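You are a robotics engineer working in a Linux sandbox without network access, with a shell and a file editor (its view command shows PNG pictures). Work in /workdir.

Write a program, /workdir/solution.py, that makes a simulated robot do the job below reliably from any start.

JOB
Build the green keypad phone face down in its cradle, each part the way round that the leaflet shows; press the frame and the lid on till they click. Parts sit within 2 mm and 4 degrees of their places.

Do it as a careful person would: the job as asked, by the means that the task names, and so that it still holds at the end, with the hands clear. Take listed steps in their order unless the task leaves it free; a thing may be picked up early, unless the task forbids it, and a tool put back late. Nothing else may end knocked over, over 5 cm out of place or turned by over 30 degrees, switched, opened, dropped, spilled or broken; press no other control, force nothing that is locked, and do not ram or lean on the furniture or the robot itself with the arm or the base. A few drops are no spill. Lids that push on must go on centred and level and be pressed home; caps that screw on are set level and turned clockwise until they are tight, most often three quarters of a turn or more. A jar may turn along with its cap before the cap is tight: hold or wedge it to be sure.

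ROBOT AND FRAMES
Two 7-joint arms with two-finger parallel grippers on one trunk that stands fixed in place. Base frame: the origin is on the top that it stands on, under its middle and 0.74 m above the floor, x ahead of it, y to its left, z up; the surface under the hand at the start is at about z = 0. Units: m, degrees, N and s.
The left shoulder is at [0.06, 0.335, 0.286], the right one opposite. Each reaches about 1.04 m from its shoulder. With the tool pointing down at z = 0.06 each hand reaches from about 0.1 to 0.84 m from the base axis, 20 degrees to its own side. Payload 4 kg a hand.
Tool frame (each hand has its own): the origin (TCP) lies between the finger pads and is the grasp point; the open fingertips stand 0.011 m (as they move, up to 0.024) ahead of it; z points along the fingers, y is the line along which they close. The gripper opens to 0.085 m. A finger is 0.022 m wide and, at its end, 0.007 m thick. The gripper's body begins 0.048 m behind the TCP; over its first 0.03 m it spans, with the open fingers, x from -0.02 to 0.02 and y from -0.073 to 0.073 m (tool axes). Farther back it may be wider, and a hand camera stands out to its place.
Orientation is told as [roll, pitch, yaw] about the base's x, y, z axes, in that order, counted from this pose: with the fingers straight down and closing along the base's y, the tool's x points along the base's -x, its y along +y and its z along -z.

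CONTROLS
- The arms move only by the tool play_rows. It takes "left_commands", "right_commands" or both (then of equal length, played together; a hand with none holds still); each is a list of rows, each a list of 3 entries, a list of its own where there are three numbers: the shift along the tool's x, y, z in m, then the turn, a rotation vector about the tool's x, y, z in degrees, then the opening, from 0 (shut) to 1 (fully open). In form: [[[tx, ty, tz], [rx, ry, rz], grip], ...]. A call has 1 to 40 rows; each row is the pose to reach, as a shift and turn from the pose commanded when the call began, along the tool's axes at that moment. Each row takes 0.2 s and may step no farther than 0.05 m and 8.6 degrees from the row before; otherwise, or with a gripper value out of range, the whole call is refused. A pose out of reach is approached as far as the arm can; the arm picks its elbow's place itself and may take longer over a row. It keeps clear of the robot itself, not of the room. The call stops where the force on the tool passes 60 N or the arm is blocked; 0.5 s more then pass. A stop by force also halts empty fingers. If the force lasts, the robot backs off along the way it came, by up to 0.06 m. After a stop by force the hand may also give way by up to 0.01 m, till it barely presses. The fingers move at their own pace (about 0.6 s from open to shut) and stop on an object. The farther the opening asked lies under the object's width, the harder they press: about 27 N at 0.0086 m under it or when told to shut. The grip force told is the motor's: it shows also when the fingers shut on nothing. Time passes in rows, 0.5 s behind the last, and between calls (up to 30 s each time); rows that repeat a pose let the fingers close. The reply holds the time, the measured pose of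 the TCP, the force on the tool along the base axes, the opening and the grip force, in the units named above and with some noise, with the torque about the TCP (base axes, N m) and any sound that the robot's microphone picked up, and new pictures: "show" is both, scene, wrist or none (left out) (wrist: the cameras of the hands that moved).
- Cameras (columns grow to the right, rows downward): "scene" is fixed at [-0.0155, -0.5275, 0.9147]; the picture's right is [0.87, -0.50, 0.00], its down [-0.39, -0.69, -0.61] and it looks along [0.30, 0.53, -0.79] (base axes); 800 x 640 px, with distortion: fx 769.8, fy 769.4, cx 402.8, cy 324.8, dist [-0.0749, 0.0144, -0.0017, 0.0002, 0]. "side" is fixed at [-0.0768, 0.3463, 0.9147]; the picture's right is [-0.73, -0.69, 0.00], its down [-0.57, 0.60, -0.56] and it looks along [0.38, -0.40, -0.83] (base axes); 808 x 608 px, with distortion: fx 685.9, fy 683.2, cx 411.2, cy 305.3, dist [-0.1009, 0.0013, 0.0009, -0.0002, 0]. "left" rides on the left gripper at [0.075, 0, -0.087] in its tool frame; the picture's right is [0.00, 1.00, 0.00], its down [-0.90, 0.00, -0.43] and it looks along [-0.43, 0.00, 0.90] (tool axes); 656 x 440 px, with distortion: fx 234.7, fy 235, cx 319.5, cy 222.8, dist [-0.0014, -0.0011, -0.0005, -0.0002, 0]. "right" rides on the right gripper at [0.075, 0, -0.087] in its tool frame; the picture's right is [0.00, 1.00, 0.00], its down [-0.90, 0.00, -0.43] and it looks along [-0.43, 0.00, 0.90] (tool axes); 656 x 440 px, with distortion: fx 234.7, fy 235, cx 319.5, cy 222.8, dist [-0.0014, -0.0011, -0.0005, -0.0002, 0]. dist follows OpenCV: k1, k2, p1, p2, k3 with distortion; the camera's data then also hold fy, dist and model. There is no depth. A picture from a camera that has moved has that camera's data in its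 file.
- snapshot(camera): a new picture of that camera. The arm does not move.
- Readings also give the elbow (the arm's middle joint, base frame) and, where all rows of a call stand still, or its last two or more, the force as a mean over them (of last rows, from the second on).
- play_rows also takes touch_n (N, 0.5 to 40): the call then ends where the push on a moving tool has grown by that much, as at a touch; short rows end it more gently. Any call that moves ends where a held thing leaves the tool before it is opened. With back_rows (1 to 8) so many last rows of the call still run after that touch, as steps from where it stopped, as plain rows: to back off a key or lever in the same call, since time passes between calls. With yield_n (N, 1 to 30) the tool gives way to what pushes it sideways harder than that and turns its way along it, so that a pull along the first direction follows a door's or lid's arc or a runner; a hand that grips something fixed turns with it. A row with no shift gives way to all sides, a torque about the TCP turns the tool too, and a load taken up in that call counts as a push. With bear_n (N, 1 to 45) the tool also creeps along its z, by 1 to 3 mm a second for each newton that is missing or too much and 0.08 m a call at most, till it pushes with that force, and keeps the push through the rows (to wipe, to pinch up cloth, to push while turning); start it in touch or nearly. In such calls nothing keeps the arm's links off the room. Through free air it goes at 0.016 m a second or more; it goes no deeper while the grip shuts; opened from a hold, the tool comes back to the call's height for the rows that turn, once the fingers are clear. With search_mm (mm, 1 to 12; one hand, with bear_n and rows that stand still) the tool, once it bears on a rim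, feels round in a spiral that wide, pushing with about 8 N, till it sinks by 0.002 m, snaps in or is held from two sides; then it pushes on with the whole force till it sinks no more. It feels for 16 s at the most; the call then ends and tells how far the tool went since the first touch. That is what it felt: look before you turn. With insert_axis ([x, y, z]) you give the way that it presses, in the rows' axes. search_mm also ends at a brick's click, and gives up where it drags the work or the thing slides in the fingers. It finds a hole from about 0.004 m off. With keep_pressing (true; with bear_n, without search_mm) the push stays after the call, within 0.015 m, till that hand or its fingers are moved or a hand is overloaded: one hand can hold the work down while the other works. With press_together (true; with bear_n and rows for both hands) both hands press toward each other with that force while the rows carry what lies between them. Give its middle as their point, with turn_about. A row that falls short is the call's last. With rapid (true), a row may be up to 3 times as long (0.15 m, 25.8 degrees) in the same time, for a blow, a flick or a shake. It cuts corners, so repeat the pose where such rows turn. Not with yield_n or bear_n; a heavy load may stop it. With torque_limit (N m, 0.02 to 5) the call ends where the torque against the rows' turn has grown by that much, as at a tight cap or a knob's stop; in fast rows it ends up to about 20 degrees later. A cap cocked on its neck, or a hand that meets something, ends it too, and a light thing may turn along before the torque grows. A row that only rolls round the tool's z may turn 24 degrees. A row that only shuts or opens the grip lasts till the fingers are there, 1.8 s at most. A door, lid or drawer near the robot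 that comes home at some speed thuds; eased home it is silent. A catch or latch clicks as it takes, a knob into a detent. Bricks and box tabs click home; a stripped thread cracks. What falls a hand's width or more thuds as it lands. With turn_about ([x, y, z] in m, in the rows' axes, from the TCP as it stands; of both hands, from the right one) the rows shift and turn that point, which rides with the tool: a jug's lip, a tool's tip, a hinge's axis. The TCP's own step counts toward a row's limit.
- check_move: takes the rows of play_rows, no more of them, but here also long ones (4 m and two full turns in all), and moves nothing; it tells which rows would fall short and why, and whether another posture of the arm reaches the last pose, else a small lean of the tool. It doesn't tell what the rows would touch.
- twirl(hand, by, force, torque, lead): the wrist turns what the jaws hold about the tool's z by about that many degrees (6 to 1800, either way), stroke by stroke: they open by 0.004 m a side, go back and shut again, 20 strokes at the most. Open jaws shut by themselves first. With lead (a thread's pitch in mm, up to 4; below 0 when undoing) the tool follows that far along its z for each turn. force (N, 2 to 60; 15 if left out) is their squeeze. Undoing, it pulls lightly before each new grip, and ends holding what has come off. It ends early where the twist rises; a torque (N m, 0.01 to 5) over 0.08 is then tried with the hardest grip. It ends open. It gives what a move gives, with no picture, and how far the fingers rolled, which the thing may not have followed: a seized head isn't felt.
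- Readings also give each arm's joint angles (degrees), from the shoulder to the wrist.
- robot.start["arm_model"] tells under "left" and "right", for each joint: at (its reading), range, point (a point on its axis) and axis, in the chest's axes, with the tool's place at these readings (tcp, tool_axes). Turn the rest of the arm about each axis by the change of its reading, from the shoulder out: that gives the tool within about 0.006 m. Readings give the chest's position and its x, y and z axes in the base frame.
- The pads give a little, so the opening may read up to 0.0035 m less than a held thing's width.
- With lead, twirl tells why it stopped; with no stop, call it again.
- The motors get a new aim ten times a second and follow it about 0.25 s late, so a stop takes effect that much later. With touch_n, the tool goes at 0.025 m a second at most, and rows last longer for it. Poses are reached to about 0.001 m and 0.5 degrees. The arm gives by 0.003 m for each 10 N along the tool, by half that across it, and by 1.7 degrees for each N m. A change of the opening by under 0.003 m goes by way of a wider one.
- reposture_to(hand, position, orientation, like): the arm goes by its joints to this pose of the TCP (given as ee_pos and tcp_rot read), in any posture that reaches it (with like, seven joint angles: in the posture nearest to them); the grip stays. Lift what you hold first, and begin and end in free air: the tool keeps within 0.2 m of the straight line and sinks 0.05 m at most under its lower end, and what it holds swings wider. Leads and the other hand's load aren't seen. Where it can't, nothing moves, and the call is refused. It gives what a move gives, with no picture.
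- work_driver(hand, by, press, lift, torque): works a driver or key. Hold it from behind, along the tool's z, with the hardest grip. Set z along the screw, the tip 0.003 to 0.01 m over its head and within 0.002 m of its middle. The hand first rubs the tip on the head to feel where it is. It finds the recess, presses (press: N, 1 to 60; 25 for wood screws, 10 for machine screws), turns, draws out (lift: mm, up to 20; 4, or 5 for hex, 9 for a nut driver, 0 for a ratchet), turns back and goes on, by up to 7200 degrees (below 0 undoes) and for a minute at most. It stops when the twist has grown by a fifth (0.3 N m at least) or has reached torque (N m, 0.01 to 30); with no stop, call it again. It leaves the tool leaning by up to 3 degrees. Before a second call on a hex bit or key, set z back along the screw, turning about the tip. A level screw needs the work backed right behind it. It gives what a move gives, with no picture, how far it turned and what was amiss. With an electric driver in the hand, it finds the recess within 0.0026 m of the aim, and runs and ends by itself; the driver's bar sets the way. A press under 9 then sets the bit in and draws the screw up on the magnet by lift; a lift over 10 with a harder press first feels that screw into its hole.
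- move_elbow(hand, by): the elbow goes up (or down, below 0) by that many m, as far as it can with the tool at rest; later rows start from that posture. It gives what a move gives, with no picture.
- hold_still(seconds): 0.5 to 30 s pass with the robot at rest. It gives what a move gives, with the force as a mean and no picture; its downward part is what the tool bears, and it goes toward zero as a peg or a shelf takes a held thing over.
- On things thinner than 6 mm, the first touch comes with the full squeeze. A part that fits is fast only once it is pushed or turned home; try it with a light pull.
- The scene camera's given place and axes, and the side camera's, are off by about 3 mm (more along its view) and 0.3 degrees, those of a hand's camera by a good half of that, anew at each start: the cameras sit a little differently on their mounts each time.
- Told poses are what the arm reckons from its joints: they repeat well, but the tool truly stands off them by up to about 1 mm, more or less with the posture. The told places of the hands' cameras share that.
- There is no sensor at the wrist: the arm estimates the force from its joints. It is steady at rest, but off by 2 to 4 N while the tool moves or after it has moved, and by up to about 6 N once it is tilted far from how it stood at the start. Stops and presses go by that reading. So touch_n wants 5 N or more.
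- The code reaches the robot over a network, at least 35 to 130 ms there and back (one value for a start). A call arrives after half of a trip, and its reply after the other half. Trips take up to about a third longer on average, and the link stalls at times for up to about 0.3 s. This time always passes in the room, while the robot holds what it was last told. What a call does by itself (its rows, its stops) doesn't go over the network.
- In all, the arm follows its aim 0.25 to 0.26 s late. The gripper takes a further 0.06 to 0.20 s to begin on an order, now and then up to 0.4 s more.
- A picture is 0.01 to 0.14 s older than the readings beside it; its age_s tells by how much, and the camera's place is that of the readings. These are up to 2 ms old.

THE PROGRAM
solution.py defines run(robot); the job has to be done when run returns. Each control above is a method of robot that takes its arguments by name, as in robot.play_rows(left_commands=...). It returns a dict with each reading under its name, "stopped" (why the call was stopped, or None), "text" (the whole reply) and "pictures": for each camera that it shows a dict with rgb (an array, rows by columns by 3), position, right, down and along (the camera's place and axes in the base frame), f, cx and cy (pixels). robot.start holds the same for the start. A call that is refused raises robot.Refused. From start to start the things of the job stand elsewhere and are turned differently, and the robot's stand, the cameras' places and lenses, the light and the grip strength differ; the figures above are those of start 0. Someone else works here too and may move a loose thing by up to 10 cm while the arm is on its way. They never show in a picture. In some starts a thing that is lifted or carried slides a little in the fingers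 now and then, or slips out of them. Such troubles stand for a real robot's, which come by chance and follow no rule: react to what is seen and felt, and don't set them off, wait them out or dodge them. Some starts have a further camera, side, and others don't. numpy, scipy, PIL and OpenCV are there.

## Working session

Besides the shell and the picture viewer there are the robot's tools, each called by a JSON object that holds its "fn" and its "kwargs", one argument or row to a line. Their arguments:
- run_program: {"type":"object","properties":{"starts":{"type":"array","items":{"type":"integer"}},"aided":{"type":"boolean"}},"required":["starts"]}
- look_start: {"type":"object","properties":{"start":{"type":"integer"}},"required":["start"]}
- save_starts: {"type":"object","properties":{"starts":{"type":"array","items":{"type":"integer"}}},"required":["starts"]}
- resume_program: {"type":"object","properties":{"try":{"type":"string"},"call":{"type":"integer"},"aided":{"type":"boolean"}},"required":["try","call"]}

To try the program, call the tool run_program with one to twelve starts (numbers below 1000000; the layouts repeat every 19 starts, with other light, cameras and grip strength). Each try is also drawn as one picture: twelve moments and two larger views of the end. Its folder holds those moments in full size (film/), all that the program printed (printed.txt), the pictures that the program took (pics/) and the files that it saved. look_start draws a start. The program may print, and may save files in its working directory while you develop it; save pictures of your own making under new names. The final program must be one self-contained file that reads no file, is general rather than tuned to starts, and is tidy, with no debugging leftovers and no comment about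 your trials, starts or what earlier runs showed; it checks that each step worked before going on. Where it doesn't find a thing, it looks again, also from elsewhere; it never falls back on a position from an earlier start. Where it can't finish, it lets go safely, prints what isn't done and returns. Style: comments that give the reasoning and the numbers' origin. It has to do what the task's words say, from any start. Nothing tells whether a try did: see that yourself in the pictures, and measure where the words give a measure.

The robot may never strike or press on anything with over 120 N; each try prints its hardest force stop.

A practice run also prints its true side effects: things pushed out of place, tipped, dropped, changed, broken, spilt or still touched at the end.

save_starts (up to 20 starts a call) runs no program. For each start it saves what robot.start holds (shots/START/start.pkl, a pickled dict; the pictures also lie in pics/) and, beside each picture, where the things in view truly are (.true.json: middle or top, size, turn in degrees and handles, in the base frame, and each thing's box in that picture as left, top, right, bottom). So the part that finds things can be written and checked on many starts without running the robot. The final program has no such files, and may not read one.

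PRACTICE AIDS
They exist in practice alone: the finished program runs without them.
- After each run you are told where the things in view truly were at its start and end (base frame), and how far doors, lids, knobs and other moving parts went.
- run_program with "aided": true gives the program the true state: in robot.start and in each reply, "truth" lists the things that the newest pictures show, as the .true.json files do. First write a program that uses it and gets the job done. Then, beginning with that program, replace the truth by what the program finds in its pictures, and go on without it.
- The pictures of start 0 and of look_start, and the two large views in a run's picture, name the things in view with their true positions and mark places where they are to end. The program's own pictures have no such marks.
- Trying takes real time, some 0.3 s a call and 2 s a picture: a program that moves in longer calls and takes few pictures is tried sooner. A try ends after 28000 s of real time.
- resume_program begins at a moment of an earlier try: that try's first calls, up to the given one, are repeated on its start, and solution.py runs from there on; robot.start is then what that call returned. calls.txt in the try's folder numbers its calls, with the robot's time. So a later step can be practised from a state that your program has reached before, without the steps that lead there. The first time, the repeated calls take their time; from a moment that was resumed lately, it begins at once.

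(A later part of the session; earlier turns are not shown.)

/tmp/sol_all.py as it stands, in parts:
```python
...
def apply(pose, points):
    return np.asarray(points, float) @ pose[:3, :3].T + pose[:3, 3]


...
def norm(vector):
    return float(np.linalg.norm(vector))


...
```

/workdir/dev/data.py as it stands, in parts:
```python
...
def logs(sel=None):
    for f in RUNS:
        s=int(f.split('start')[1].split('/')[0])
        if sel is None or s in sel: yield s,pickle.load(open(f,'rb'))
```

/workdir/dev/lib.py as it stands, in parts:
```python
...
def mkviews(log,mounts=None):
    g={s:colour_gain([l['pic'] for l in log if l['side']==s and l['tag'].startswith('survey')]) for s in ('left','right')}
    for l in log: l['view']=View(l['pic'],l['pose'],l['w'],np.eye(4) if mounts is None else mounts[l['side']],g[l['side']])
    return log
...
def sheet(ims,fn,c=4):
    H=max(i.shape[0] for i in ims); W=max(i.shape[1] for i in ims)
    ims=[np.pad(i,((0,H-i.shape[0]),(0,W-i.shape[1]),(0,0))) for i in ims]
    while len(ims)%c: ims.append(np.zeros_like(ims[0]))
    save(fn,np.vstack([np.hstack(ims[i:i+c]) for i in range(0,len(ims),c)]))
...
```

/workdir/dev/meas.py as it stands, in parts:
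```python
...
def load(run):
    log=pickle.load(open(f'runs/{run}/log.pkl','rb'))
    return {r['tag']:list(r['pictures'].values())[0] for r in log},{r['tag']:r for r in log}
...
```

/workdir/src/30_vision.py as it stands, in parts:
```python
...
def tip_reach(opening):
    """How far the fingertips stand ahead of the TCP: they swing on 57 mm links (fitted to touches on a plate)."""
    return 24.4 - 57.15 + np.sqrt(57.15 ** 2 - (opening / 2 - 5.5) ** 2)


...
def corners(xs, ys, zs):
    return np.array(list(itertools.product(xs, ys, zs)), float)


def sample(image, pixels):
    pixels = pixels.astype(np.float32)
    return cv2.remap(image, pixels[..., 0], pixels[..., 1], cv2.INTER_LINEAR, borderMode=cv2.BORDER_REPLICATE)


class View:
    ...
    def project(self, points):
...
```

```bash
cd /workdir; cat src/30_vision.py
```

```text
# ------------------------------------------------------------------ finding things in the hand cameras

MAT_COLOUR = np.array([92.0, 120.0, 112.0])   # the mat in neutral light; each camera is balanced to it


def tip_reach(opening):
    """How far the fingertips stand ahead of the TCP: they swing on 57 mm links (fitted to touches on a plate)."""
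    return 24.4 - 57.15 + np.sqrt(57.15 ** 2 - (opening / 2 - 5.5) ** 2)


def colour_gain(pictures):
    """What to multiply a camera's colours by. The mat is the commonest greenish surface above the fingers."""
    pixels = np.vstack([picture["rgb"][:250].reshape(-1, 3) for picture in pictures]) + 4.0
    red, blue = np.log(pixels[:, 0] / pixels[:, 1]), np.log(pixels[:, 2] / pixels[:, 1])
    on_mat = (-0.5 < red) & (red < -0.12) & (-0.25 < blue) & (blue < 0.12) & (pixels[:, 1] > 45)
    return MAT_COLOUR / (np.median(pixels[on_mat], axis=0) - 4) if on_mat.any() else np.ones(3)


def corners(xs, ys, zs):
    return np.array(list(itertools.product(xs, ys, zs)), float)


def sample(image, pixels):
    pixels = pixels.astype(np.float32)
    return cv2.remap(image, pixels[..., 0], pixels[..., 1], cv2.INTER_LINEAR, borderMode=cv2.BORDER_REPLICATE)


class View:
    """One picture of a hand camera with the pose of its hand."""

    def __init__(self, picture, tool, opening, mount, gain):
        self.picture, self.tool = picture, tool
        told = shift(*np.multiply(picture["position"], 1000))
        told[:3, :3] = Rotation.from_matrix(np.c_[picture["right"], picture["down"], picture["along"]]).as_matrix()
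        self.camera = tool @ mount @ between(tool, told)
        self.image = cv2.GaussianBlur((picture["rgb"] * gain).astype(np.float32), (0, 0), 0.6)
        # In logarithms shade changes only the lightness; the 20 keeps the grain of dark pixels down.
        red, green, blue = np.moveaxis(np.log(self.image + 20), 2, 0)
        self.colour = (red + green + blue) / 3, red - green, blue - (red + green) / 2
        self.maps = {}
        self.hidden = np.zeros(red.shape, np.uint8)
        self.hide_hand(opening)

    def project(self, points):
        x, y, depth = np.moveaxis(apply(np.linalg.inv(self.camera), points), -1, 0)
        x, y = x / np.maximum(depth, 1), y / np.maximum(depth, 1)
        k1, k2, p1, p2, k3 = self.picture.get("dist", np.zeros(5))
        r2 = np.minimum(x * x + y * y, 4)
        stretch = 1 + r2 * (k1 + r2 * (k2 + r2 * k3))
        column = (x * stretch + 2 * p1 * x * y + p2 * (r2 + 2 * x * x)) * self.picture["f"]
        row = (y * stretch + 2 * p2 * x * y + p1 * (r2 + 2 * y * y)) * self.picture.get("fy", self.picture["f"])
        return np.stack([column + self.picture["cx"], row + self.picture["cy"]], axis=-1)

    def hull(self, pose, points):
        """A mask of what a convex solid covers in the picture."""
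        mask = np.zeros_like(self.hidden)
        pixels = np.clip(self.project(apply(pose, points)), -5000, 5000)
        return cv2.fillConvexPoly(mask, cv2.convexHull(np.round(pixels).astype(np.int32)), 1)

    def hide_hand(self, opening):
        half, tip = opening / 2, tip_reach(opening)
        solids = [corners((-20, 20), (-34, 34), (-70, -48))]
        for sign in (1, -1):
            pad = corners((-11.5, 11.5), (sign * half, sign * (half + 8)), (tip - 38, tip))
            knuckle = corners((-15, 15), (sign * (half + 4), sign * (half + 24)), (tip - 52, tip - 30))
            root = corners((-20, 20), (sign * 24, sign * 66), (-62, -56))
            solids += [pad, np.vstack([knuckle, corners((-9, 9), (sign * (half + 10),), (tip - 8,))]),
                       np.vstack([knuckle, root])]
        for solid in solids:
            self.hidden |= self.hull(self.tool, solid)

    def without(self, *things):
        """The same view with these things (model, pose) counted as being in the way."""
        view = copy.copy(self)
        for model, pose in things:
            solid = [(*point, z) for point in model.body.outline for z in (0, model.height)]
            view.hidden = view.hidden | self.hull(pose, solid)
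        return view

    def sees(self, pixels, margin=1):
        hidden = cv2.dilate(self.hidden, np.ones((2 * margin + 1,) * 2, np.uint8))
        hidden = cv2.copyMakeBorder(hidden[4:-4, 4:-4], 4, 4, 4, 4, cv2.BORDER_CONSTANT, value=1)
        return sample(hidden, pixels[None] if pixels.ndim == 2 else pixels).reshape(pixels.shape[:-1]) == 0

    def unlike(self, paint):
        """Per pixel: 0 where the colour is this paint's, rising to 1 where it is clearly another."""
        if paint not in self.maps:
            distance = sum(((channel - np.clip(channel, *limits)) / slack) ** 2
                           for channel, limits, slack in zip(self.colour, PAINTS[paint], (0.2, 0.06, 0.06)))
            self.maps[paint] = (distance / (1 + distance)).astype(np.float32)
        return self.maps[paint]


def search(model, view, guess, reach, angles, step, allowed=None):
    """Slide and turn the model's probes in the plane of the guess; the best misfit (0 to 1) and its pose."""
    pad = int((np.hypot(model.length, model.width) / 2 + 4) / step) + 1
    count = int(reach / step)
    ticks = np.arange(-count - pad, count + pad + 1) * step
    us, vs = np.meshgrid(ticks, ticks, indexing="ij")
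    points = apply(guess, np.stack([us, vs, np.full_like(us, model.body.top)], axis=-1))
    pixels = view.project(points)
    seen = view.sees(pixels)
    maps = {}
    for paint, wanted in {probe[1:3] for probe in model.probes}:
        unlike = sample(view.unlike(paint), pixels)
        maps[paint, wanted] = np.where(seen, unlike if wanted else 1 - unlike, np.float32(0.45))
    size = 2 * count + 1
    barred = np.zeros((size, size), np.float32)
    if allowed:
        barred += ~allowed(points[pad:-pad, pad:-pad])
    best = np.inf, guess
    for angle in angles:
        rotation = turn(z=angle)
        total = barred.copy()
        for point, paint, wanted, weight in model.probes:
            i, j = np.round(rotation[:2, :2] @ point / step).astype(int) + pad
            total += np.float32(weight) * maps[paint, wanted][i:i + size, j:j + size]
        i, j = np.unravel_index(total.argmin(), total.shape)
        if total[i, j] < best[0]:
            best = float(total[i, j]), guess @ shift((i - count) * step, (j - count) * step) @ rotation
    return best


def match_edges(edges, pose, view, reach):
    """Look across each visible edge sample for the picture's edge, up to reach pixels off.

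    Returns the samples (model frame), their normals in the picture, the pixels found and a weight (0: none)."""
    def pixels_of(points):
        return view.project(apply(pose, points))

    # Where a wall shows, the outline runs along its foot.
    facing = ((between(pose, view.camera)[:3, 3] - edges.top) * edges.normal).sum(axis=1) > 0
    points = np.where(facing[:, None], edges.low, edges.top)
    pixels = pixels_of(points)
    tangent = pixels_of(points + 0.1 * edges.tangent) - pixels
    tangent /= np.linalg.norm(tangent, axis=1, keepdims=True) + 1e-9
    normal = tangent[:, ::-1] * (-1, 1)
    normal *= np.sign(((pixels_of(points + 0.1 * edges.normal) - pixels) * normal).sum(axis=1, keepdims=True))
    offsets = np.arange(-reach - 2, reach + 2.01, 0.5)
    line = pixels[:, None] + offsets[:, None] * normal[:, None]
    profile = sum(sample(view.image, line + side * tangent[:, None]) for side in (-0.8, 0, 0.8)) / 3
    slope = np.linalg.norm(profile[:, 2:] - profile[:, :-2], axis=2)[:, 2:-2]   # at offsets[3:-3]
    # Crossing outward, the inside paint has to end or the outside paint has to begin.
    change = np.zeros_like(slope)
    for paints, sign in ((edges.inside, 1), (edges.outside, -1)):
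        for paint in set(paints) - {""}:
            unlike = sample(view.unlike(paint), line[paints == paint])
            change[paints == paint] += sign * (unlike[:, 6:] - unlike[:, :-6])
    peaks = (slope[:, 1:-1] >= slope[:, :-2]) & (slope[:, 1:-1] > slope[:, 2:])
    merit = peaks * np.sqrt(slope[:, 1:-1]) * np.clip(change[:, 1:-1] + 0.15, 0, 0.8)
    merit *= np.exp(-0.5 * (offsets[4:-4] / reach) ** 2)
    at, rows = merit.argmax(axis=1), np.arange(len(points))
    before, peak, after = (slope[rows, at + k] for k in range(3))
    offset = offsets[4 + at] + 0.25 * (before - after) / np.minimum(before - 2 * peak + after, -1e-6)
    weight = np.clip((peak - 3) / 12, 0, 1) * np.clip(change[rows, at + 1] * 2 + 0.3, 0, 1) * peaks[rows, at]
    used = view.sees(pixels, 3) & ~(edges.narrow & (reach > 2))
    extra = dict(face=edges.face[used], index=rows[used], facing=(facing*abs(((pixels_of(edges.top)-pixels)*normal).sum(1)))[used])
    return points[used], normal[used], (pixels + offset[:, None] * normal)[used], weight[used], extra


def nudged(pose, step):
    return pose @ shift(*step[:3]) @ turn(*step[3:])


def fit(edges, views, pose, spread, prior=None, rough=4):
    """Bring the edges onto the pictures' edges, from a pose that is up to rough pixels off. The pose is also drawn
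    toward the prior one (else the first), with this spread along and about its own axes.

    Returns the pose and the share of the visible edge that was found there."""
    prior, spread = pose if prior is None else prior, np.array(spread, float)
    for reach in (rough, rough, 3, 2, 2):
        tolerance = reach if reach > 2 else 1.0
        matches = [(view, *match_edges(edges, pose, view, reach)[:4]) for view in views]
        weight = np.concatenate([match[4] for match in matches])
        if weight.sum() < 8:
            return pose, 0.0

        def misses(pose):
            return np.concatenate([((view.project(apply(pose, points)) - found) * normal).sum(axis=1)
                                   for view, points, normal, found, _ in matches])

        for _ in range(3):
            miss = misses(pose)
            slopes = np.array([(misses(nudged(pose, step)) - miss) / 0.01 for step in np.eye(6) * 0.01]).T
            trust = weight * np.clip(1 - (miss / tolerance) ** 2, 0, 1) ** 2
            # Neighbouring samples err alike: a picture counts as 20 measurements, each good to 0.25 pixels.
            trust *= 20 * len(views) / len(miss) / 0.25 ** 2
            drift = between(prior, pose)
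            drift = np.r_[drift[:3, 3], rotvec(drift)]
            system = slopes.T @ (slopes * trust[:, None]) + np.diag(spread ** -2)
            pose = nudged(pose, np.linalg.solve(system, -slopes.T @ (trust * miss) - drift / spread ** 2))
    return pose, float(np.mean((abs(misses(pose)) < 0.8) & (weight > 0.1)))


def pad_edges(opening):
    """The outline of the two finger pads as their camera sees it (tool frame): far side, tip and tip's end."""
    tip, samples = tip_reach(opening) + PAD[0], []
    for y, outward in ((opening / 2, 1), (-opening / 2, -1)):
        for start, end, normal in (((PAD[1], y, tip - 28), (PAD[1], y, tip - 5), (-1, 0, 0)),
                                   ((-6, y, tip), (7, y, tip), (0, 0, 1)),
                                   ((PAD[2], y + 2 * outward, tip), (PAD[2], y + 6 * outward, tip), (0, 0, 1))):
            way = np.subtract(end, start)
            samples += [(point, point, normal, way / norm(way), "rubber", "", False, len(samples))
                        for point in np.linspace(start, end, 14)]
    return Edges(*map(np.array, zip(*samples)))

PAD = [-0.5, -11, 10]


def find_mount(view, opening):
    """The camera's true place on its hand, from where it sees the finger pads; None if they do not show well."""
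    bare = copy.copy(view)
    bare.hidden = np.zeros_like(view.hidden)
    # The hand cameras sit about 1 mm and 0.1 degrees an axis off their told places.
    seen, support = fit(pad_edges(opening), [bare], view.tool, (1.5, 1.5, 1.5, 0.1, 0.1, 0.1), rough=7)
    return between(seen, view.tool) if support > 0.7 else None
```

```bash
cd /workdir; cat src/40_arm.py; cat dev/collect.py
```

```text
# ------------------------------------------------------------------ the arms

DOWN = turn(y=180)               # the tool with its fingers straight down
FULL_OPENING = 85.0
PAD_HALF_WIDTH = 11.0
UPPER_ARM, FOREARM, WRIST_TO_TCP = 421.0, 314.0, 310.0   # distances between the joints of arm_model
SHOULDER = {"left": np.array([60.0, 335.0, 286.0]), "right": np.array([60.0, -335.0, 286.0])}
OUTWARD = {"left": 1.0, "right": -1.0}

# Balls (x, y, z, radius; tool frame) that cover fingers, knuckles, body, wrist and cameras.
HAND_BALLS = np.array([
    [0, 30, 5, 16], [0, -30, 5, 16], [0, 38, -22, 22], [0, -38, -22, 22], [0, 45, -60, 28], [0, -45, -60, 28],
    [0, 0, -95, 45], [0, 0, -145, 45], [0, 0, -200, 46], [0, 0, -255, 46], [0, 0, -310, 50],
    [78, 0, -98, 30], [55, 25, -170, 30], [55, -25, -170, 30], [-50, 0, -120, 28]], float)
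# Capsules (end, end, radius) round the two arm bases and the trunk's foot, plate and pole.
ROBOT_BODY = [((60, 332, 0), (60, 332, 290), 52), ((60, -332, 0), (60, -332, 290), 52), ((0, 0, 0), (0, 0, 20), 52),
              ((-90, 0, 95), (50, 0, 95), 35), ((0, 0, 100), (-170, 0, 900), 20)]


def posture(side, pose, swivel):
    """Span from shoulder to wrist, bend and twist of the wrist, and balls that cover hand and forearm.

    swivel is how far the elbow leans outward from its highest place."""
    wrist = apply(pose, [0, 0, -WRIST_TO_TCP])
    span = norm(wrist - SHOULDER[side])
    along = (wrist - SHOULDER[side]) / span
    foot = np.clip((UPPER_ARM ** 2 - FOREARM ** 2 + span ** 2) / (2 * span), 0, UPPER_ARM - 1)
    up = np.array([0, 0, 1.0]) - along * along[2]
    up /= norm(up)
    lean = np.radians(swivel)
    off_line = up * np.cos(lean) + np.cross(up, along) * OUTWARD[side] * np.sin(lean)
    elbow = SHOULDER[side] + foot * along + np.sqrt(UPPER_ARM ** 2 - foot ** 2) * off_line
    forearm = (wrist - elbow) / norm(wrist - elbow)
    tool_y, tool_z = pose[:3, 1], pose[:3, 2]
    hinge = np.cross(tool_z, forearm)
    bend = np.degrees(np.arctan2(norm(hinge), forearm @ tool_z))
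    twist = np.degrees(np.arctan2(np.cross(hinge, tool_y) @ tool_z, hinge @ tool_y))
    centres = np.vstack([apply(pose, HAND_BALLS[:, :3]), np.linspace(elbow, wrist, 5)])
    return span, bend, twist, centres, np.r_[HAND_BALLS[:, 3], [48.0] * 5]


class Room:
    """What the arms must keep off: the robot's own body and the leaflet."""

    def __init__(self):
        # The leaflet's foot is the line x = a + b y. Until it is seen it is taken to stand close.
        self.leaflet_foot = (450.0, 0.0)

    def clearance(self, centres, radii):
        gaps = []
        for start, end, radius in ROBOT_BODY:
            start, axis = np.array(start, float), np.subtract(end, start)
            share = np.clip((centres - start) @ axis / (axis @ axis), 0, 1)
            gaps.append(np.linalg.norm(centres - start - share[:, None] * axis, axis=1) - radius)
        # The leaflet's face leans back by 36 degrees.
        a, b = self.leaflet_foot
        gaps.append((a + b * centres[:, 1] - centres[:, 0]) * 0.81 + centres[:, 2] * 0.59)
        # Things on the table are up to 25 mm high; only the fingers (the first four balls) go down among them.
        gaps.append(np.r_[[np.inf] * 4, centres[4:, 2] - 20])
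        return float((np.array(gaps) - radii).min())

    def margin(self, side, pose, swivels=(10, 30)):
        """The least spare (mm or degrees) to any limit of the arm or to an obstacle; below 0 the pose is barred."""
        best = -np.inf
        for swivel in swivels:
            span, bend, twist, centres, radii = posture(side, pose, swivel)
            # The elbow's range of 2 to 145 degrees allows spans of 243 to 735 mm.
            best = max(best, min(span - 250, 724 - span, 2 * (110 - bend), 2 * (bend - 6), 2 * (165 - abs(twist)),
                                 self.clearance(centres, radii) - 5))
        return best


def straight(start, goal, step, turn_step=8.0, extra_turns=0):
    """Poses from start to goal: a straight line, the heading turning evenly (by extra full turns if asked)."""
    swing = wrap(heading(goal) - heading(start))
    rest = rotvec(between(turn(z=swing) @ start, goal))
    swing += 360 * extra_turns
    way = goal[:3, 3] - start[:3, 3]
    count = int(np.ceil(max(1, norm(way) / step, (abs(swing) + norm(rest)) / turn_step)))
    poses = []
    for share in np.arange(1, count + 1) / count:
        pose = turn(z=swing * share) @ start @ turn(*(rest * share))
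        pose[:3, 3] = start[:3, 3] + way * share
        poses.append(pose)
    return poses


def arc(side, start, goal, extra_turns=0):
    """Like straight, but the wrist swings round the shoulder, so that it never comes nearer than at the ends."""
    def wrist_spot(pose):
        x, y, _ = apply(pose, [0, 0, -WRIST_TO_TCP]) - SHOULDER[side]
        return complex(x, y)

    first, last = np.log(wrist_spot(start)), np.log(wrist_spot(goal))
    for step in (36.0, 28.0, 20.0, 12.0):
        poses = straight(start, goal, step, step * 2 / 9, extra_turns)
        for index, pose in enumerate(poses, 1):
            offset = np.exp(first + (last - first) * index / len(poses)) - wrist_spot(pose)
            pose[:2, 3] += offset.real, offset.imag
        if max(norm(b[:3, 3] - a[:3, 3]) for a, b in zip([start] + poses, poses)) < 45:   # a row may step 50 mm
            break
    return poses


def upright(pose):
    """The pose with the same wrist spot, heading and height whose fingers point straight down."""
    x, y, _ = apply(pose, [0, 0, -WRIST_TO_TCP])
    return shift(x, y, pose[2, 3]) @ turn(z=heading(pose)) @ DOWN


class Arm:
    def __init__(self, robot, side, room):
        self.robot, self.side, self.room = robot, side, room
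        self.mount = np.eye(4)       # the camera's true place on the hand, seen from its told one
        self.parked = False
        self.opening = FULL_OPENING  # as asked
        self.read(robot.start)
        self.aim = self.pose.copy()  # the commanded pose, from which rows count

    def read(self, reply):
        roll, pitch, yaw = reply[self.side + "_tcp_rot"]
        place = shift(*np.multiply(reply[self.side + "_ee_pos"], 1000))
        self.pose = place @ turn(z=yaw) @ turn(y=pitch) @ turn(x=roll) @ DOWN
        self.width = reply[self.side + "_gripper_width"] * 1000
        self.squeeze = reply[self.side + "_finger_force"]
        self.force = np.array(reply[self.side + "_force"])
        self.twist = reply[self.side + "_joint angles"][6] * OUTWARD[self.side]
        self.elbow = np.multiply(reply[self.side + "_elbow"], 1000)
        self.reply = reply

    def play(self, poses, **options):
        """Go through the poses; returns why the arm stopped early, or None."""
        self.parked = False
        # 18 rows keep a call's turn under 180 degrees, where a rotation vector would flip.
        for first in range(0, len(poses), 18):
            part = poses[first:first + 18]
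            steps = [between(self.aim, pose) for pose in part]
            grip = float(np.clip(self.opening / FULL_OPENING, 0, 1))
            rows = [[(step[:3, 3] / 1000).tolist(), rotvec(step).tolist(), grip] for step in steps]
            self.read(self.robot.play_rows(**{self.side + "_commands": rows}, show="none", **options))
            miss = between(part[-1], self.pose)
            stopped = self.reply["stopped"]
            if not stopped and (norm(miss[:3, 3]) > 4 or norm(rotvec(miss)) > 2.5):
                stopped = "the hand did not reach its pose"
            self.aim = self.pose.copy() if stopped else part[-1]
            if stopped:
                return stopped
        return None

    def move(self, goal, step=30.0, **options):
        return self.play(straight(self.aim, goal, step), **options)

    def set_opening(self, opening):
        self.opening = opening
        return self.play([self.aim] * 3)

    def route(self, goal, height):
        """The clearest of a few ways to the goal that cross at this height (of the TCP) or above it."""
        def raised(pose, z):
            return shift(z=max(0.0, z - pose[2, 3])) @ pose

        def at_hub(pose):   # open space in front of the trunk, where the hand can turn
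            return shift(320.0, 30.0 * OUTWARD[self.side], pose[2, 3]) @ turn(z=heading(pose)) @ DOWN

        best, best_margin = None, -np.inf
        enough = min(self.room.margin(self.side, self.aim) - 3, self.room.margin(self.side, goal) - 3, 10)
        for level, detour in itertools.product((height, max(height, 170.0)), range(3)):
            outward, homeward = [self.aim, raised(self.aim, level)], [raised(goal, level), goal]
            if detour >= 1:
                outward, homeward = outward + [upright(outward[-1])], [upright(homeward[0])] + homeward
            if detour == 2:
                outward, homeward = outward + [at_hub(outward[-1])], [at_hub(homeward[0])] + homeward
            stops = outward + homeward
            ways = []
            for extra in (0, 1, -1):
                poses = [pose for index, (a, b) in enumerate(zip(stops, stops[1:])) if not np.allclose(a, b)
                         for pose in arc(self.side, a, b, extra * (index == len(outward) - 1))] or [goal]
                twists = np.unwrap([self.twist] + [posture(self.side, pose, 20)[2] for pose in poses], period=360)
                ways.append((abs(twists[-1]), poses))
            # The last joint cannot pass +-175 degrees, so only one sense of turning ends inside its range.
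            poses = min(ways, key=lambda way: way[0])[1]
            margin = min(self.room.margin(self.side, pose) for pose in poses)
            if margin > best_margin:
                best, best_margin = poses, margin
            if margin >= enough:
                break
        return best

    def travel(self, goal, height):
        stopped = self.play(self.route(goal, height))
        if stopped:
            raise Trouble(f"{self.side} arm stopped on its way: {stopped}")

    def park(self):
        """Swing out to the side with the elbow up, which leaves the whole table to the other arm."""
        if self.parked:
            return
        outward = OUTWARD[self.side]
        self.travel(shift(150, 720 * outward, 200) @ turn(z=180 + 77 * outward) @ DOWN, 150)
        self.read(self.robot.move_elbow(hand=self.side, by=0.3))
        self.aim, self.parked = self.pose.copy(), True

    def picture(self):
        return self.robot.snapshot(camera=self.side)["pictures"][self.side]

import pickle, time
NAMES=['front shell','earpiece','small display','rubber keypad','logic board','middle frame','vibration motor','square camera','round loudspeaker','slim battery','battery lid']
def run(robot):
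    room=Room(); arms={s:Arm(robot,s,room) for s in ('left','right')}
    T={}; log=[]
    def upd(r):
        for t in r.get('truth',[]): T[t['name']]=t
    upd(robot.start)
    def shot(a,tag):
        r=robot.snapshot(camera=a.side); upd(r)
        log.append(dict(tag=tag,side=a.side,pic=r['pictures'][a.side],pose=a.pose.copy(),w=a.width,truth=dict(T),q=a.reply[a.side+'_joint angles']))
        q=a.reply[a.side+'_joint angles']
        if q[1]<3 or max(abs(q[0]),abs(q[2]),abs(q[4]),abs(q[6]))>160: print('odd',tag,a.side,a.pose[:3,3].round(0),q)
    def park(a):
        a.park(); print('park',a.reply[a.side+'_joint angles'],a.reply['text'][-100:] if a.reply['stopped'] else '')
    def go(a,P,h):
        try: a.travel(P,h); return True
        except Trouble as e: print('TROUBLE',str(e)[:70],a.reply[a.side+'_joint angles'],P[:3,3].round(),a.pose[:3,3].round(),a.force,[l for l in a.reply['text'].split('\n') if 'reach' in l]); return False
    L,R=arms['left'],arms['right']
    park(L)
    for y in (-140,-410): go(R,shift(345,y,170)@turn(z=-90)@DOWN,170); shot(R,f'survey{y}')
    park(R)
    for y in (310,70): go(L,shift(345,y,170)@turn(z=90)@DOWN,170); shot(L,f'survey{y}')
    lf=T['keypad phone leaflet']; b=-np.tan(np.radians(lf['yaw']+90)); room.leaflet_foot=(lf['centre'][0]*1000-97-b*lf['centre'][1]*1000,b)
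    cr=(np.array(T['front parts board']['centre'])+T['rear parts board']['centre'])*500+[25,0,0]
    plans={'left':[],'right':[]}
    for n in NAMES:
        t=T[n]; P=shift(*(np.array(t['centre'])*1000))@turn(z=t['yaw']+90); c=[]
        for side in arms:
            for tilt in (0,10,-10,20,-20,30,-30,40,-40):
              for flip in (180,0):
                for off in ((0,20,-20) if t['size'][1]>0.1 else (0,)):
                    G=P@shift(off)@turn(y=tilt)@turn(z=flip)@DOWN@shift(z=-22); K=shift(z=35)@G
                    m=min(room.margin(side,G),room.margin(side,K))
                    under=G[2,0]<-0.1
                    if m>0: c.append((abs(tilt)+abs(off)*0.5+15*under+3*(flip==0)+max(0,12-m)*3-min(m,40)*0.1,side,tilt,flip,off,round(m),G,K))
        if not c: print('NO PLAN',n); continue
        b=min(c,key=lambda x:x[0]); plans[b[1]].append((n,b[6],b[7]))
        if b[2] or b[5]<12: print('plan',n,b[1:6])
    for side in ('left','right'):
        a=arms[side]; o=OUTWARD[side]
        for i,(yaw,dx,z) in enumerate(((90*o,0,75),(180,-50,65))):
            P=shift(cr[0]+dx,cr[1]+60*o*(i==0),z)@turn(z=yaw)@DOWN
            if room.margin(side,P)>0 and go(a,P,75): shot(a,f'cradle{i}')
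        for n,G,K in plans[side]:
            if go(a,K,80):
                shot(a,n)
                S=max([K@shift(y=d) for d in (60,-60)],key=lambda S:room.margin(side,S))
                if room.margin(side,S)>0 and go(a,S,0): shot(a,n+'/side'); go(a,K,0)
                if n in ('earpiece','square camera','logic board','small display'):
                    st=a.move(shift(z=8)@G,10,touch_n=8)
                    if st: print('low',n,st[:60])
                    shot(a,n+'/low'); a.move(K)
        park(a)
    print('t',a.reply['t'])
    pickle.dump(log,open('log.pkl','wb'))
```

```bash
cd /workdir; cat dev/lib.py dev/data.py dev/f1.py dev/f3.py
```

```text
import sys,glob,pickle,time
sys.path.insert(0,'/workdir/dev')
src=''.join(open(f).read() for f in sorted(glob.glob('/workdir/src/*.py')))
open('/tmp/sol_all.py','w').write(src)
exec(compile(src,'/tmp/sol_all.py','exec'))
from data import logs
np.set_printoptions(precision=2,suppress=True,linewidth=200)
MODELS={'front shell':SHELL,'earpiece':EARPIECE,'small display':DISPLAY,'rubber keypad':KEYPAD,'logic board':LOGIC_BOARD,'middle frame':FRAME,'vibration motor':MOTOR,'square camera':CAMERA,'round loudspeaker':LOUDSPEAKER,'slim battery':BATTERY,'battery lid':LID}
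def tpose(t): return shift(*(np.array(t['centre'])*1000-[0,0,t['size'][2]*500]))@turn(z=t['yaw']+90) if t['foot_top_z'][0]!=0.015 else shift(*np.array(t['centre'][:2])*1000,15)@turn(z=t['yaw']+90)
def d6(a,b): d=between(a,b); return np.r_[d[:3,3],rotvec(d)]
def mkviews(log,mounts=None):
    g={s:colour_gain([l['pic'] for l in log if l['side']==s and l['tag'].startswith('survey')]) for s in ('left','right')}
    for l in log: l['view']=View(l['pic'],l['pose'],l['w'],np.eye(4) if mounts is None else mounts[l['side']],g[l['side']])
    return log
def save(fn,im): cv2.imwrite(fn,np.ascontiguousarray(im[:,:,::-1]))
def sheet(ims,fn,c=4):
    H=max(i.shape[0] for i in ims); W=max(i.shape[1] for i in ims)
    ims=[np.pad(i,((0,H-i.shape[0]),(0,W-i.shape[1]),(0,0))) for i in ims]
    while len(ims)%c: ims.append(np.zeros_like(ims[0]))
    save(fn,np.vstack([np.hstack(ims[i:i+c]) for i in range(0,len(ims),c)]))
def draw(view,things,size=400,label='',centre=None,half=None):
    m,p=things[0]; px=view.project(apply(p,np.vstack([m.edges.top,m.edges.low])))
    px=np.clip(px,0,[656,440])
    c=(px.min(0)+px.max(0))/2 if centre is None else np.array(centre); h=half or np.ptp(px,axis=0).max()/2+10; k=size/(2*h)
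    M=np.array([[k,0,size/2-k*c[0]],[0,k,size/2-k*c[1]]])
    im=np.clip(255*(np.clip(view.image,0,255)/255)**0.75,0,255).astype(np.uint8)
    im=cv2.warpAffine(im,M,(size,size),flags=cv2.INTER_CUBIC)
    hid=cv2.warpAffine(view.hidden,M,(size,size),flags=cv2.INTER_NEAREST); im[cv2.morphologyEx(hid,cv2.MORPH_GRADIENT,np.ones((2,2),np.uint8))>0]=(255,0,255)
    for m,p in things:
        P,N,F,W,_=match_edges(m.edges,p,view,2); q=view.project(apply(p,P))
        for a,f,w,n in zip(q,F,W,N):
            ok=w>0.1 and abs((a-f)@n)<0.8
            cv2.circle(im,tuple(np.round((M[:,:2]@a+M[:,2])*16).astype(int)),14,(0,255,0) if ok else (255,0,0),-1,cv2.LINE_AA,4)
    cv2.putText(im,label,(3,14),0,0.45,(255,255,0),1,cv2.LINE_AA)
    return im
import pickle, glob, numpy as np
RUNS=sorted(glob.glob('/workdir/runs/007_*/log.pkl')+glob.glob('/workdir/runs/009_*/log.pkl'))
def logs(sel=None):
    for f in RUNS:
        s=int(f.split('start')[1].split('/')[0])
        if sel is None or s in sel: yield s,pickle.load(open(f,'rb'))
from lib import *
ims=[]
for s,log in logs([int(sys.argv[1])]):
    mkviews(log)
    for l in log:
        if l['tag'] in MODELS:
            m=MODELS[l['tag']]; T=tpose(l['truth'][l['tag']]); v=l['view']; t0=time.time()
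            c,p=search(m,v,T,10,np.arange(-6,7,2),0.5 if m.small else 1.0)
            t1=time.time()
            p,sup=fit(m,[v],p,p,(5,5,0.5,0.2,0.2,5) if m.small else (5,5,5,3,3,5))
            print('%-16s'%m.name,l['side'],'cost %.2f sup %.2f'%(c,sup),d6(T,p),'%.2f %.2f'%(t1-t0,time.time()-t1))
            ims.append(draw(v,[(m,p)],450,m.name))
    ims.append(draw(log[0]['view'],[(m,p)],450,'',(328,220),330))
sheet(ims,'out/a.png')
from lib import *
M=[]
for s,log in logs():
    mkviews(log)
    for side in ('left','right'):
        ms=[find_mount(l['view'],l['w']) for l in log if l['side']==side and l['w']>84]
        a=np.array([d6(np.eye(4),m) for m in ms if m is not None])
        print(s,side,len(a),len(ms),np.median(a,0),a.std(0),'first',a[:2].mean(0)[:3]-np.median(a,0)[:3],np.std([l['w'] for l in log if l['side']==side]).round(2)); M.append(np.median(a,0))
M=np.array(M); print(M.mean(0),M.std(0))
```

View /workdir/start0/pics/000_scene.png

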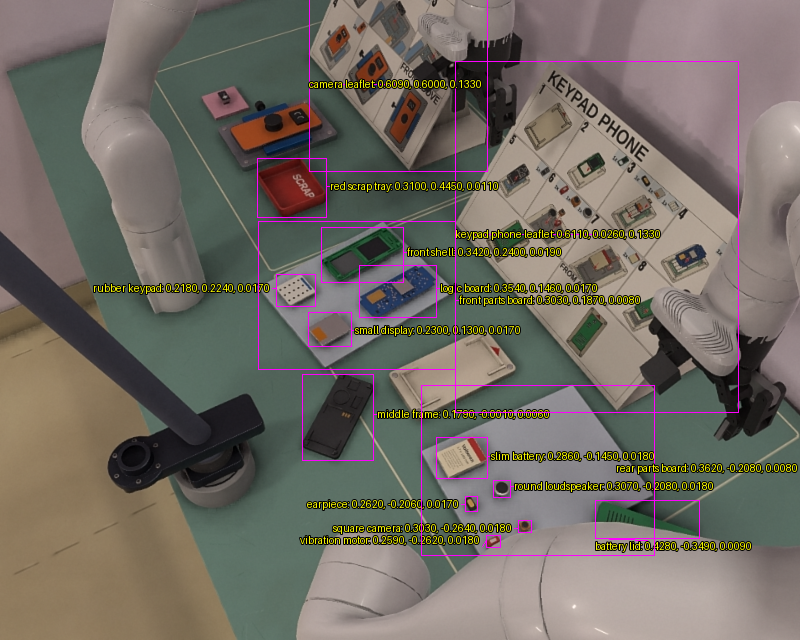

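```bash
cd /workdir; ls out shots runs/009_start0 | head -120; cat > dev/g1.py <<'EOF'
from lib import *
for s,log in logs([0]):
    print([ (l['tag'],l['side']) for l in log])
    ims=[l['pic']['rgb'] for l in log if l['tag'] in ('cradle0','survey70','survey-140')][:4]
    sheet(ims,'out/a.png',2)
EOF
python dev/g1.py
```

```text
out:
a.png
b.png
c.png
m1.png
m2.png

runs/009_start0:
calls.txt
film
film.png
log.pkl
pics
printed.txt
solution.py

shots:
0
1
10
11
12
13
14
15
16
17
18
2
3
4
5
6
7
8
9
[('survey-140', 'right'), ('survey-410', 'right'), ('survey310', 'left'), ('survey70', 'left'), ('cradle0', 'left'), ('cradle1', 'left'), ('front shell', 'left'), ('front shell/side', 'left'), ('earpiece', 'left'), ('earpiece/side', 'left'), ('earpiece/low', 'left'), ('logic board', 'left'), ('logic board/side', 'left'), ('logic board/low', 'left'), ('middle frame', 'left'), ('middle frame/side', 'left'), ('vibration motor', 'left'), ('vibration motor/side', 'left'), ('square camera', 'left'), ('square camera/side', 'left'), ('square camera/low', 'left'), ('round loudspeaker', 'left'), ('round loudspeaker/side', 'left'), ('slim battery', 'left'), ('slim battery/side', 'left'), ('cradle0', 'right'), ('cradle1', 'right'), ('small display', 'right'), ('small display/side', 'right'), ('small display/low', 'right'), ('rubber keypad', 'right'), ('rubber keypad/side', 'right'), ('battery lid', 'right'), ('battery lid/side', 'right')]
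```

View /workdir/out/a.png

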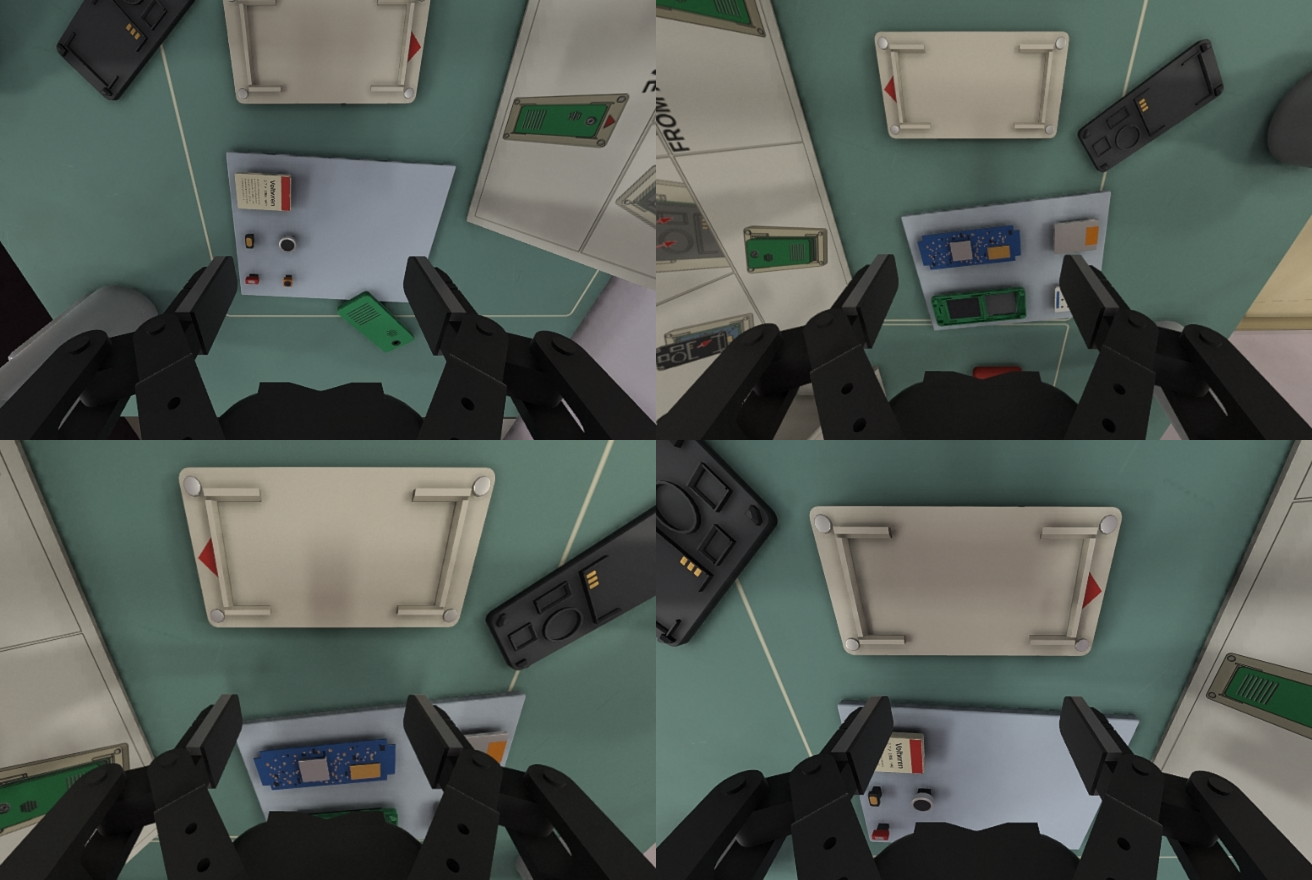

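```bash
cd /workdir; cat > dev/g2.py <<'EOF'
from lib import *
ims=[]
for s,log in logs([0,4,9]):
    mkviews(log)
    for l in [l for l in log if l['tag'] in ('survey70',)]:
        v=l['view']
        for c in ((215,290),(425,290)):
            size=480;h=48;k=size/(2*h)
            M=np.array([[k,0,size/2-k*c[0]],[0,k,size/2-k*c[1]]])
            im=np.clip(255*(np.clip(l['pic']['rgb'].astype(float),0,255)/160)**0.6,0,255).astype(np.uint8)
            im=cv2.warpAffine(im,M,(size,size),flags=cv2.INTER_CUBIC)
            tip=tip_reach(l['w'])
            for sg in (1,-1):
                y=sg*l['w']/2
                P=np.array([(-11,y,tip-37.5),(-11,y,tip),(11,y,tip),(11,y,tip-37.5),(11,y+7*sg,tip-37.5),(11,y+7*sg,tip),(11,y,tip)])
                q=v.project(apply(v.tool,P))@M[:,:2].T+M[:,2]
                cv2.polylines(im,[np.round(q*16).astype(np.int32)],False,(255,0,0),1,cv2.LINE_AA,4)
            ims.append(im)
        print(l['w'],tip)
sheet([ims[i] for i in (0,2,4,1,3,5)],'out/a.png',3)
EOF
python dev/g2.py
```

```text
85.3 10.67810150121693
85.1 10.763446197698478
85.2 10.720823548674574
```

View /workdir/out/a.png

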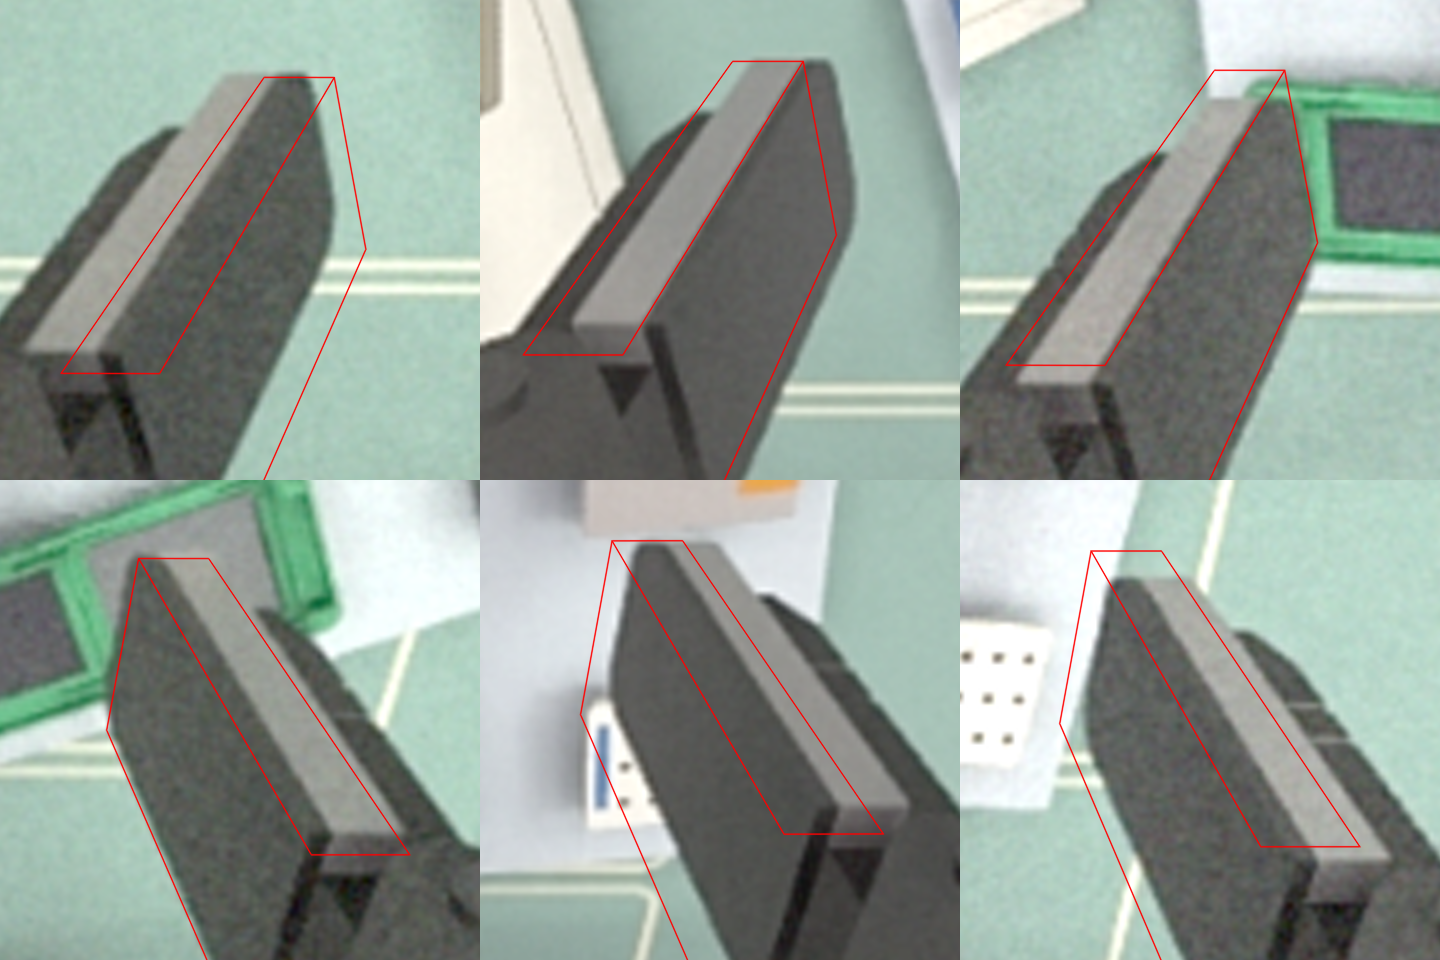

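```bash
cd /workdir; cat > dev/g3.py <<'EOF'
from lib import *
from scipy.optimize import minimize, least_squares
# free-form measurement of pad lines in mean images; then bundle adjust pad constants + mounts
def lines(C,half,tip):
    # C: far x, tip dz, near x, layer, rear dz, tip-end dz
    out=[]
    for sg in (1,-1):
        y=sg*(half+C[6]); 
        out+=[((C[0],y,tip-26),(C[0],y,tip-5),(-1,0,0),1),
              ((-6,y,tip+C[1]),(6,y,tip+C[1]),(0,0,1),1),
              ((11,y+sg*C[3],tip-34),(11,y+sg*C[3],tip-4),(0,sg,0),1),
              ((11,y+sg*2.7,tip-37.5+C[4]),(11,y+sg*6,tip-37.5+C[4]),(0,0,1),1),
              ((11,y+sg*2.7,tip+C[5]),(11,y+sg*6,tip+C[5]),(0,0,1),1)]
    return out
C0=np.array([-11,-0.5,11,1.2,0,-0.5,0])
def samples(C,w):
    L=lines(C,w/2,tip_reach(w)); P=[];N=[];T=[]
    for a,b,n,s in L:
        P.append(np.linspace(a,b,10)); N.append([n]*10); T.append([np.subtract(b,a)/norm(np.subtract(b,a))]*10)
    return np.vstack(P),np.vstack(N).astype(float),np.vstack(T)
data=[]
for s,log in logs():
    mkviews(log)
    for side in ('left','right'):
        ls=[l for l in log if l['side']==side and l['w']>84]
        for name,sel in (('all',ls),('two',ls[:2])):
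            v=sel[0]['view']; img=np.mean([l['view'].colour[0] for l in sel],0).astype(np.float32)
            P,N,T=samples(C0,85.1)
            pr=lambda P:v.project(apply(v.tool,P))
            px=pr(P); t=pr(P+0.1*T)-px; t/=np.linalg.norm(t,axis=1,keepdims=True); n=t[:,::-1]*(-1,1); n*=np.sign(((pr(P+0.1*N)-px)*n).sum(1,keepdims=True))
            g=np.arange(-4,4.01,0.5); G=corners(g,g,g)
            q=pr(P[None]+G[:,None])
            sc=np.clip(sample(img,q+n)-sample(img,q-n),-0.2,0.2).mean(1)
            d=G[sc.argmax()]
            q=pr(P+d); off=np.arange(-2.5,2.51,0.1)
            lin=np.mean([l['view'].image.mean(2) for l in sel],0).astype(np.float32)
            prof=sample(lin,q[:,None]+(off[:,None]+0.5)*n[:,None])-sample(lin,q[:,None]+(off[:,None]-0.5)*n[:,None])
            prof=prof.reshape(10,10,-1)
            pm=prof.mean(1); w=np.clip(pm-0.4*pm.max(1,keepdims=True),0,None); o=(w*off).sum(1)/np.maximum(w.sum(1),1e-6)
            F=q+np.repeat(o,10)[:,None]*n
            data.append((s,side,name,v,F,n,d,pm.max(1)))
def res(C,d,dat):
    s,side,name,v,F,n,_,_=dat; P,_,_=samples(C,85.1)
    return ((v.project(apply(v.tool,P+d))-F)*n).sum(1).reshape(10,10).mean(1)
A=[d for d in data if d[2]=='all']; B=[d for d in data if d[2]=='two']
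free=[0,1,3,4,5]
def f(x):
    C=C0.copy(); C[free]=x[:len(free)]; D=x[len(free):].reshape(-1,3)
    return np.r_[np.concatenate([res(C,d,a) for d,a in zip(D,A)])/0.15,D.ravel()/1.2]
x=least_squares(f,np.r_[C0[free],np.concatenate([a[6] for a in A])],loss='soft_l1').x
C=C0.copy(); C[free]=x[:len(free)]; D=x[len(free):].reshape(-1,3); print('C',C,'mean',D.mean(0),'std',D.std(0))
R=np.array([res(C,d,a) for d,a in zip(D,A)]); print('res',R.mean(0),R.std(0))
for a,b,d in zip(A,B,D):
    e=least_squares(lambda d:res(C,d,b)/0.15,b[6],loss='soft_l1').x
    print(a[0],a[1],d,e-d,b[7].round(0))
pickle.dump({(a[0],a[1]):d for a,d in zip(A,D)},open('out/mounts.pkl','wb'))
EOF
python dev/g3.py
```

```text
C [-9.97 -0.45 11.    2.04  0.46 -1.59  0.  ] mean [-0.03 -0.53 -0.12] std [1.23 1.18 1.63]
res [-0.01 -0.05 -0.02 -0.04 -0.32  0.01  0.03  0.03  0.   -0.87] [0.11 0.16 0.07 0.33 1.14 0.09 0.2  0.11 0.41 1.72]
1 left [ 0.02 -2.    0.  ] [-0.    0.01  0.03] [27. 23. 17. 12.  7. 25. 26. 18. 18. 11.]
1 right [-0.31 -0.39 -1.13] [ 0.03 -0.02  0.04] [36. 36. 18. 17.  4. 29. 28. 18. 20.  6.]
12 left [-0.14  0.59  1.32] [-0.05 -0.01 -1.85] [37. 36. 26.  3. 16. 29. 31. 25.  2.  8.]
12 right [-1.54 -1.9  -1.92] [ 0.05  0.   -2.36] [24. 26. 14.  1. 30. 33. 36. 14.  1. 27.]
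15 left [ 0.31 -0.73  2.59] [-0.02 -0.   -0.03] [40. 43. 28. 18. 17. 29. 32. 25. 22.  9.]
15 right [-2.34 -0.77  1.3 ] [-0.04 -0.   -0.01] [45. 38. 18. 18. 25. 41. 38. 20. 20. 20.]
18 left [-0.99 -0.18 -0.5 ] [ 0.04 -0.    0.24] [36. 21. 28. 22.  4. 50. 36. 27. 23.  7.]
18 right [-1.    0.01  1.38] [ 0. -0.  0.] [33. 32. 16. 22. 20. 35. 38. 16. 17. 20.]
4 left [ 2.21 -0.84 -0.85] [-0.   -0.01  0.02] [28. 16. 18. 18. -0. 41. 28. 19. 17.  9.]
4 right [-0.35 -2.6  -0.59] [ 0.02 -0.01 -0.02] [33. 34. 16. 16.  6. 42. 36. 16. 17.  9.]
8 left [ 0.81  0.25 -0.96] [-0.02 -0.    0.04] [28. 25. 20. 15.  9. 26. 22. 20. 17. 19.]
8 right [-0.72 -0.83 -1.48] [-0.02 -0.02 -0.  ] [32. 32. 17. 14.  6. 28. 28. 17. 24.  2.]
0 left [1.25 2.73 1.74] [-0.04  0.02 -0.02] [47. 46. 23. 17.  5. 33. 31. 24. 20.  7.]
0 right [ 2.9  -0.09 -2.78] [-0.02 -0.01 -0.14] [39. 56. 21. 17. 13. 35. 29. 20. 21. 14.]
10 left [-0.53 -0.48  1.09] [-0.02 -0.   -0.02] [41. 32. 24. 27. 27. 34. 26. 24. 29. 14.]
10 right [ 0.3   0.88 -1.79] [-0.   -0.01 -0.02] [35. 37. 18. 20. 18. 33. 28. 18. 21.  3.]
14 left [ 0.33 -2.24  0.52] [0.01 0.01 0.02] [40. 42. 22. 22.  6. 27. 29. 21. 25.  7.]
14 right [-2.14  0.4   1.01] [ 0.   -0.01  0.04] [39. 41. 21. 19. 10. 35. 18. 20. 20.  7.]
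23 left [0.6  0.43 1.13] [ 0.04 -0.    0.03] [29. 16. 23. 18.  1. 38. 30. 22. 23.  5.]
23 right [ 1.38 -2.27 -4.05] [ 0.01 -0.02 -0.02] [39. 38. 17. 20.  9. 50. 46. 18. 19. 18.]
31 left [-0.35 -1.44  0.7 ] [-0.04 -0.02  0.03] [29. 30. 18. 17.  3. 23. 27. 18. 16.  2.]
31 right [-2.11 -1.43  0.98] [ 0.01 -0.   -0.  ] [36. 47. 19. 17. 19. 50. 53. 19. 20. 11.]
5 left [ 0.74 -0.45  1.37] [-0.06 -0.   -0.06] [46. 51. 26. 22. 18. 36. 35. 26. 24. 10.]
5 right [ 0.28 -0.42 -2.06] [ 0.01 -0.01 -0.01] [34. 31. 16. 18. 21. 26. 41. 16. 17. 19.]
9 left [-0.01  1.19 -1.72] [-0.03 -0.   -0.08] [36. 47. 25. 22.  7. 32. 23. 23. 27.  8.]
9 right [ 0.7  -1.06  1.68] [ 0.16 -0.04 -0.05] [29. 29. 13. 14.  5. 37. 39. 13. 13.  6.]
```

```bash
cd /workdir; cat > dev/g2.py <<'EOF'
from lib import *
ims=[]
D=pickle.load(open('out/mounts.pkl','rb'))
for s,log in logs([0,12]):
    mkviews(log)
    for l in [l for l in log if l['tag'] in ('survey-410',)]:
        v=l['view']; d=D[s,'right']
        c=(320,340); k=5
        M=np.array([[k,0,700-k*c[0]],[0,k,500-k*c[1]]],float)
        im=np.clip(255*(np.clip(l['pic']['rgb'].astype(float),0,255)/160)**0.6,0,255).astype(np.uint8)
        im=cv2.warpAffine(im,M,(1400,900),flags=cv2.INTER_CUBIC)
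        for z in (-48,):
          for x in (-20,):
            P=np.array([(x,y,z) for y in np.arange(-25,26,5)])+d
            q=v.project(apply(v.tool,P))@M[:,:2].T+M[:,2]
            for p in q: cv2.circle(im,tuple(p.astype(int)),3,(255,0,0),-1)
        ims.append(im[40:])
sheet(ims,'out/a.png',1)
EOF
python dev/g2.py
```

```text
(no output)
```

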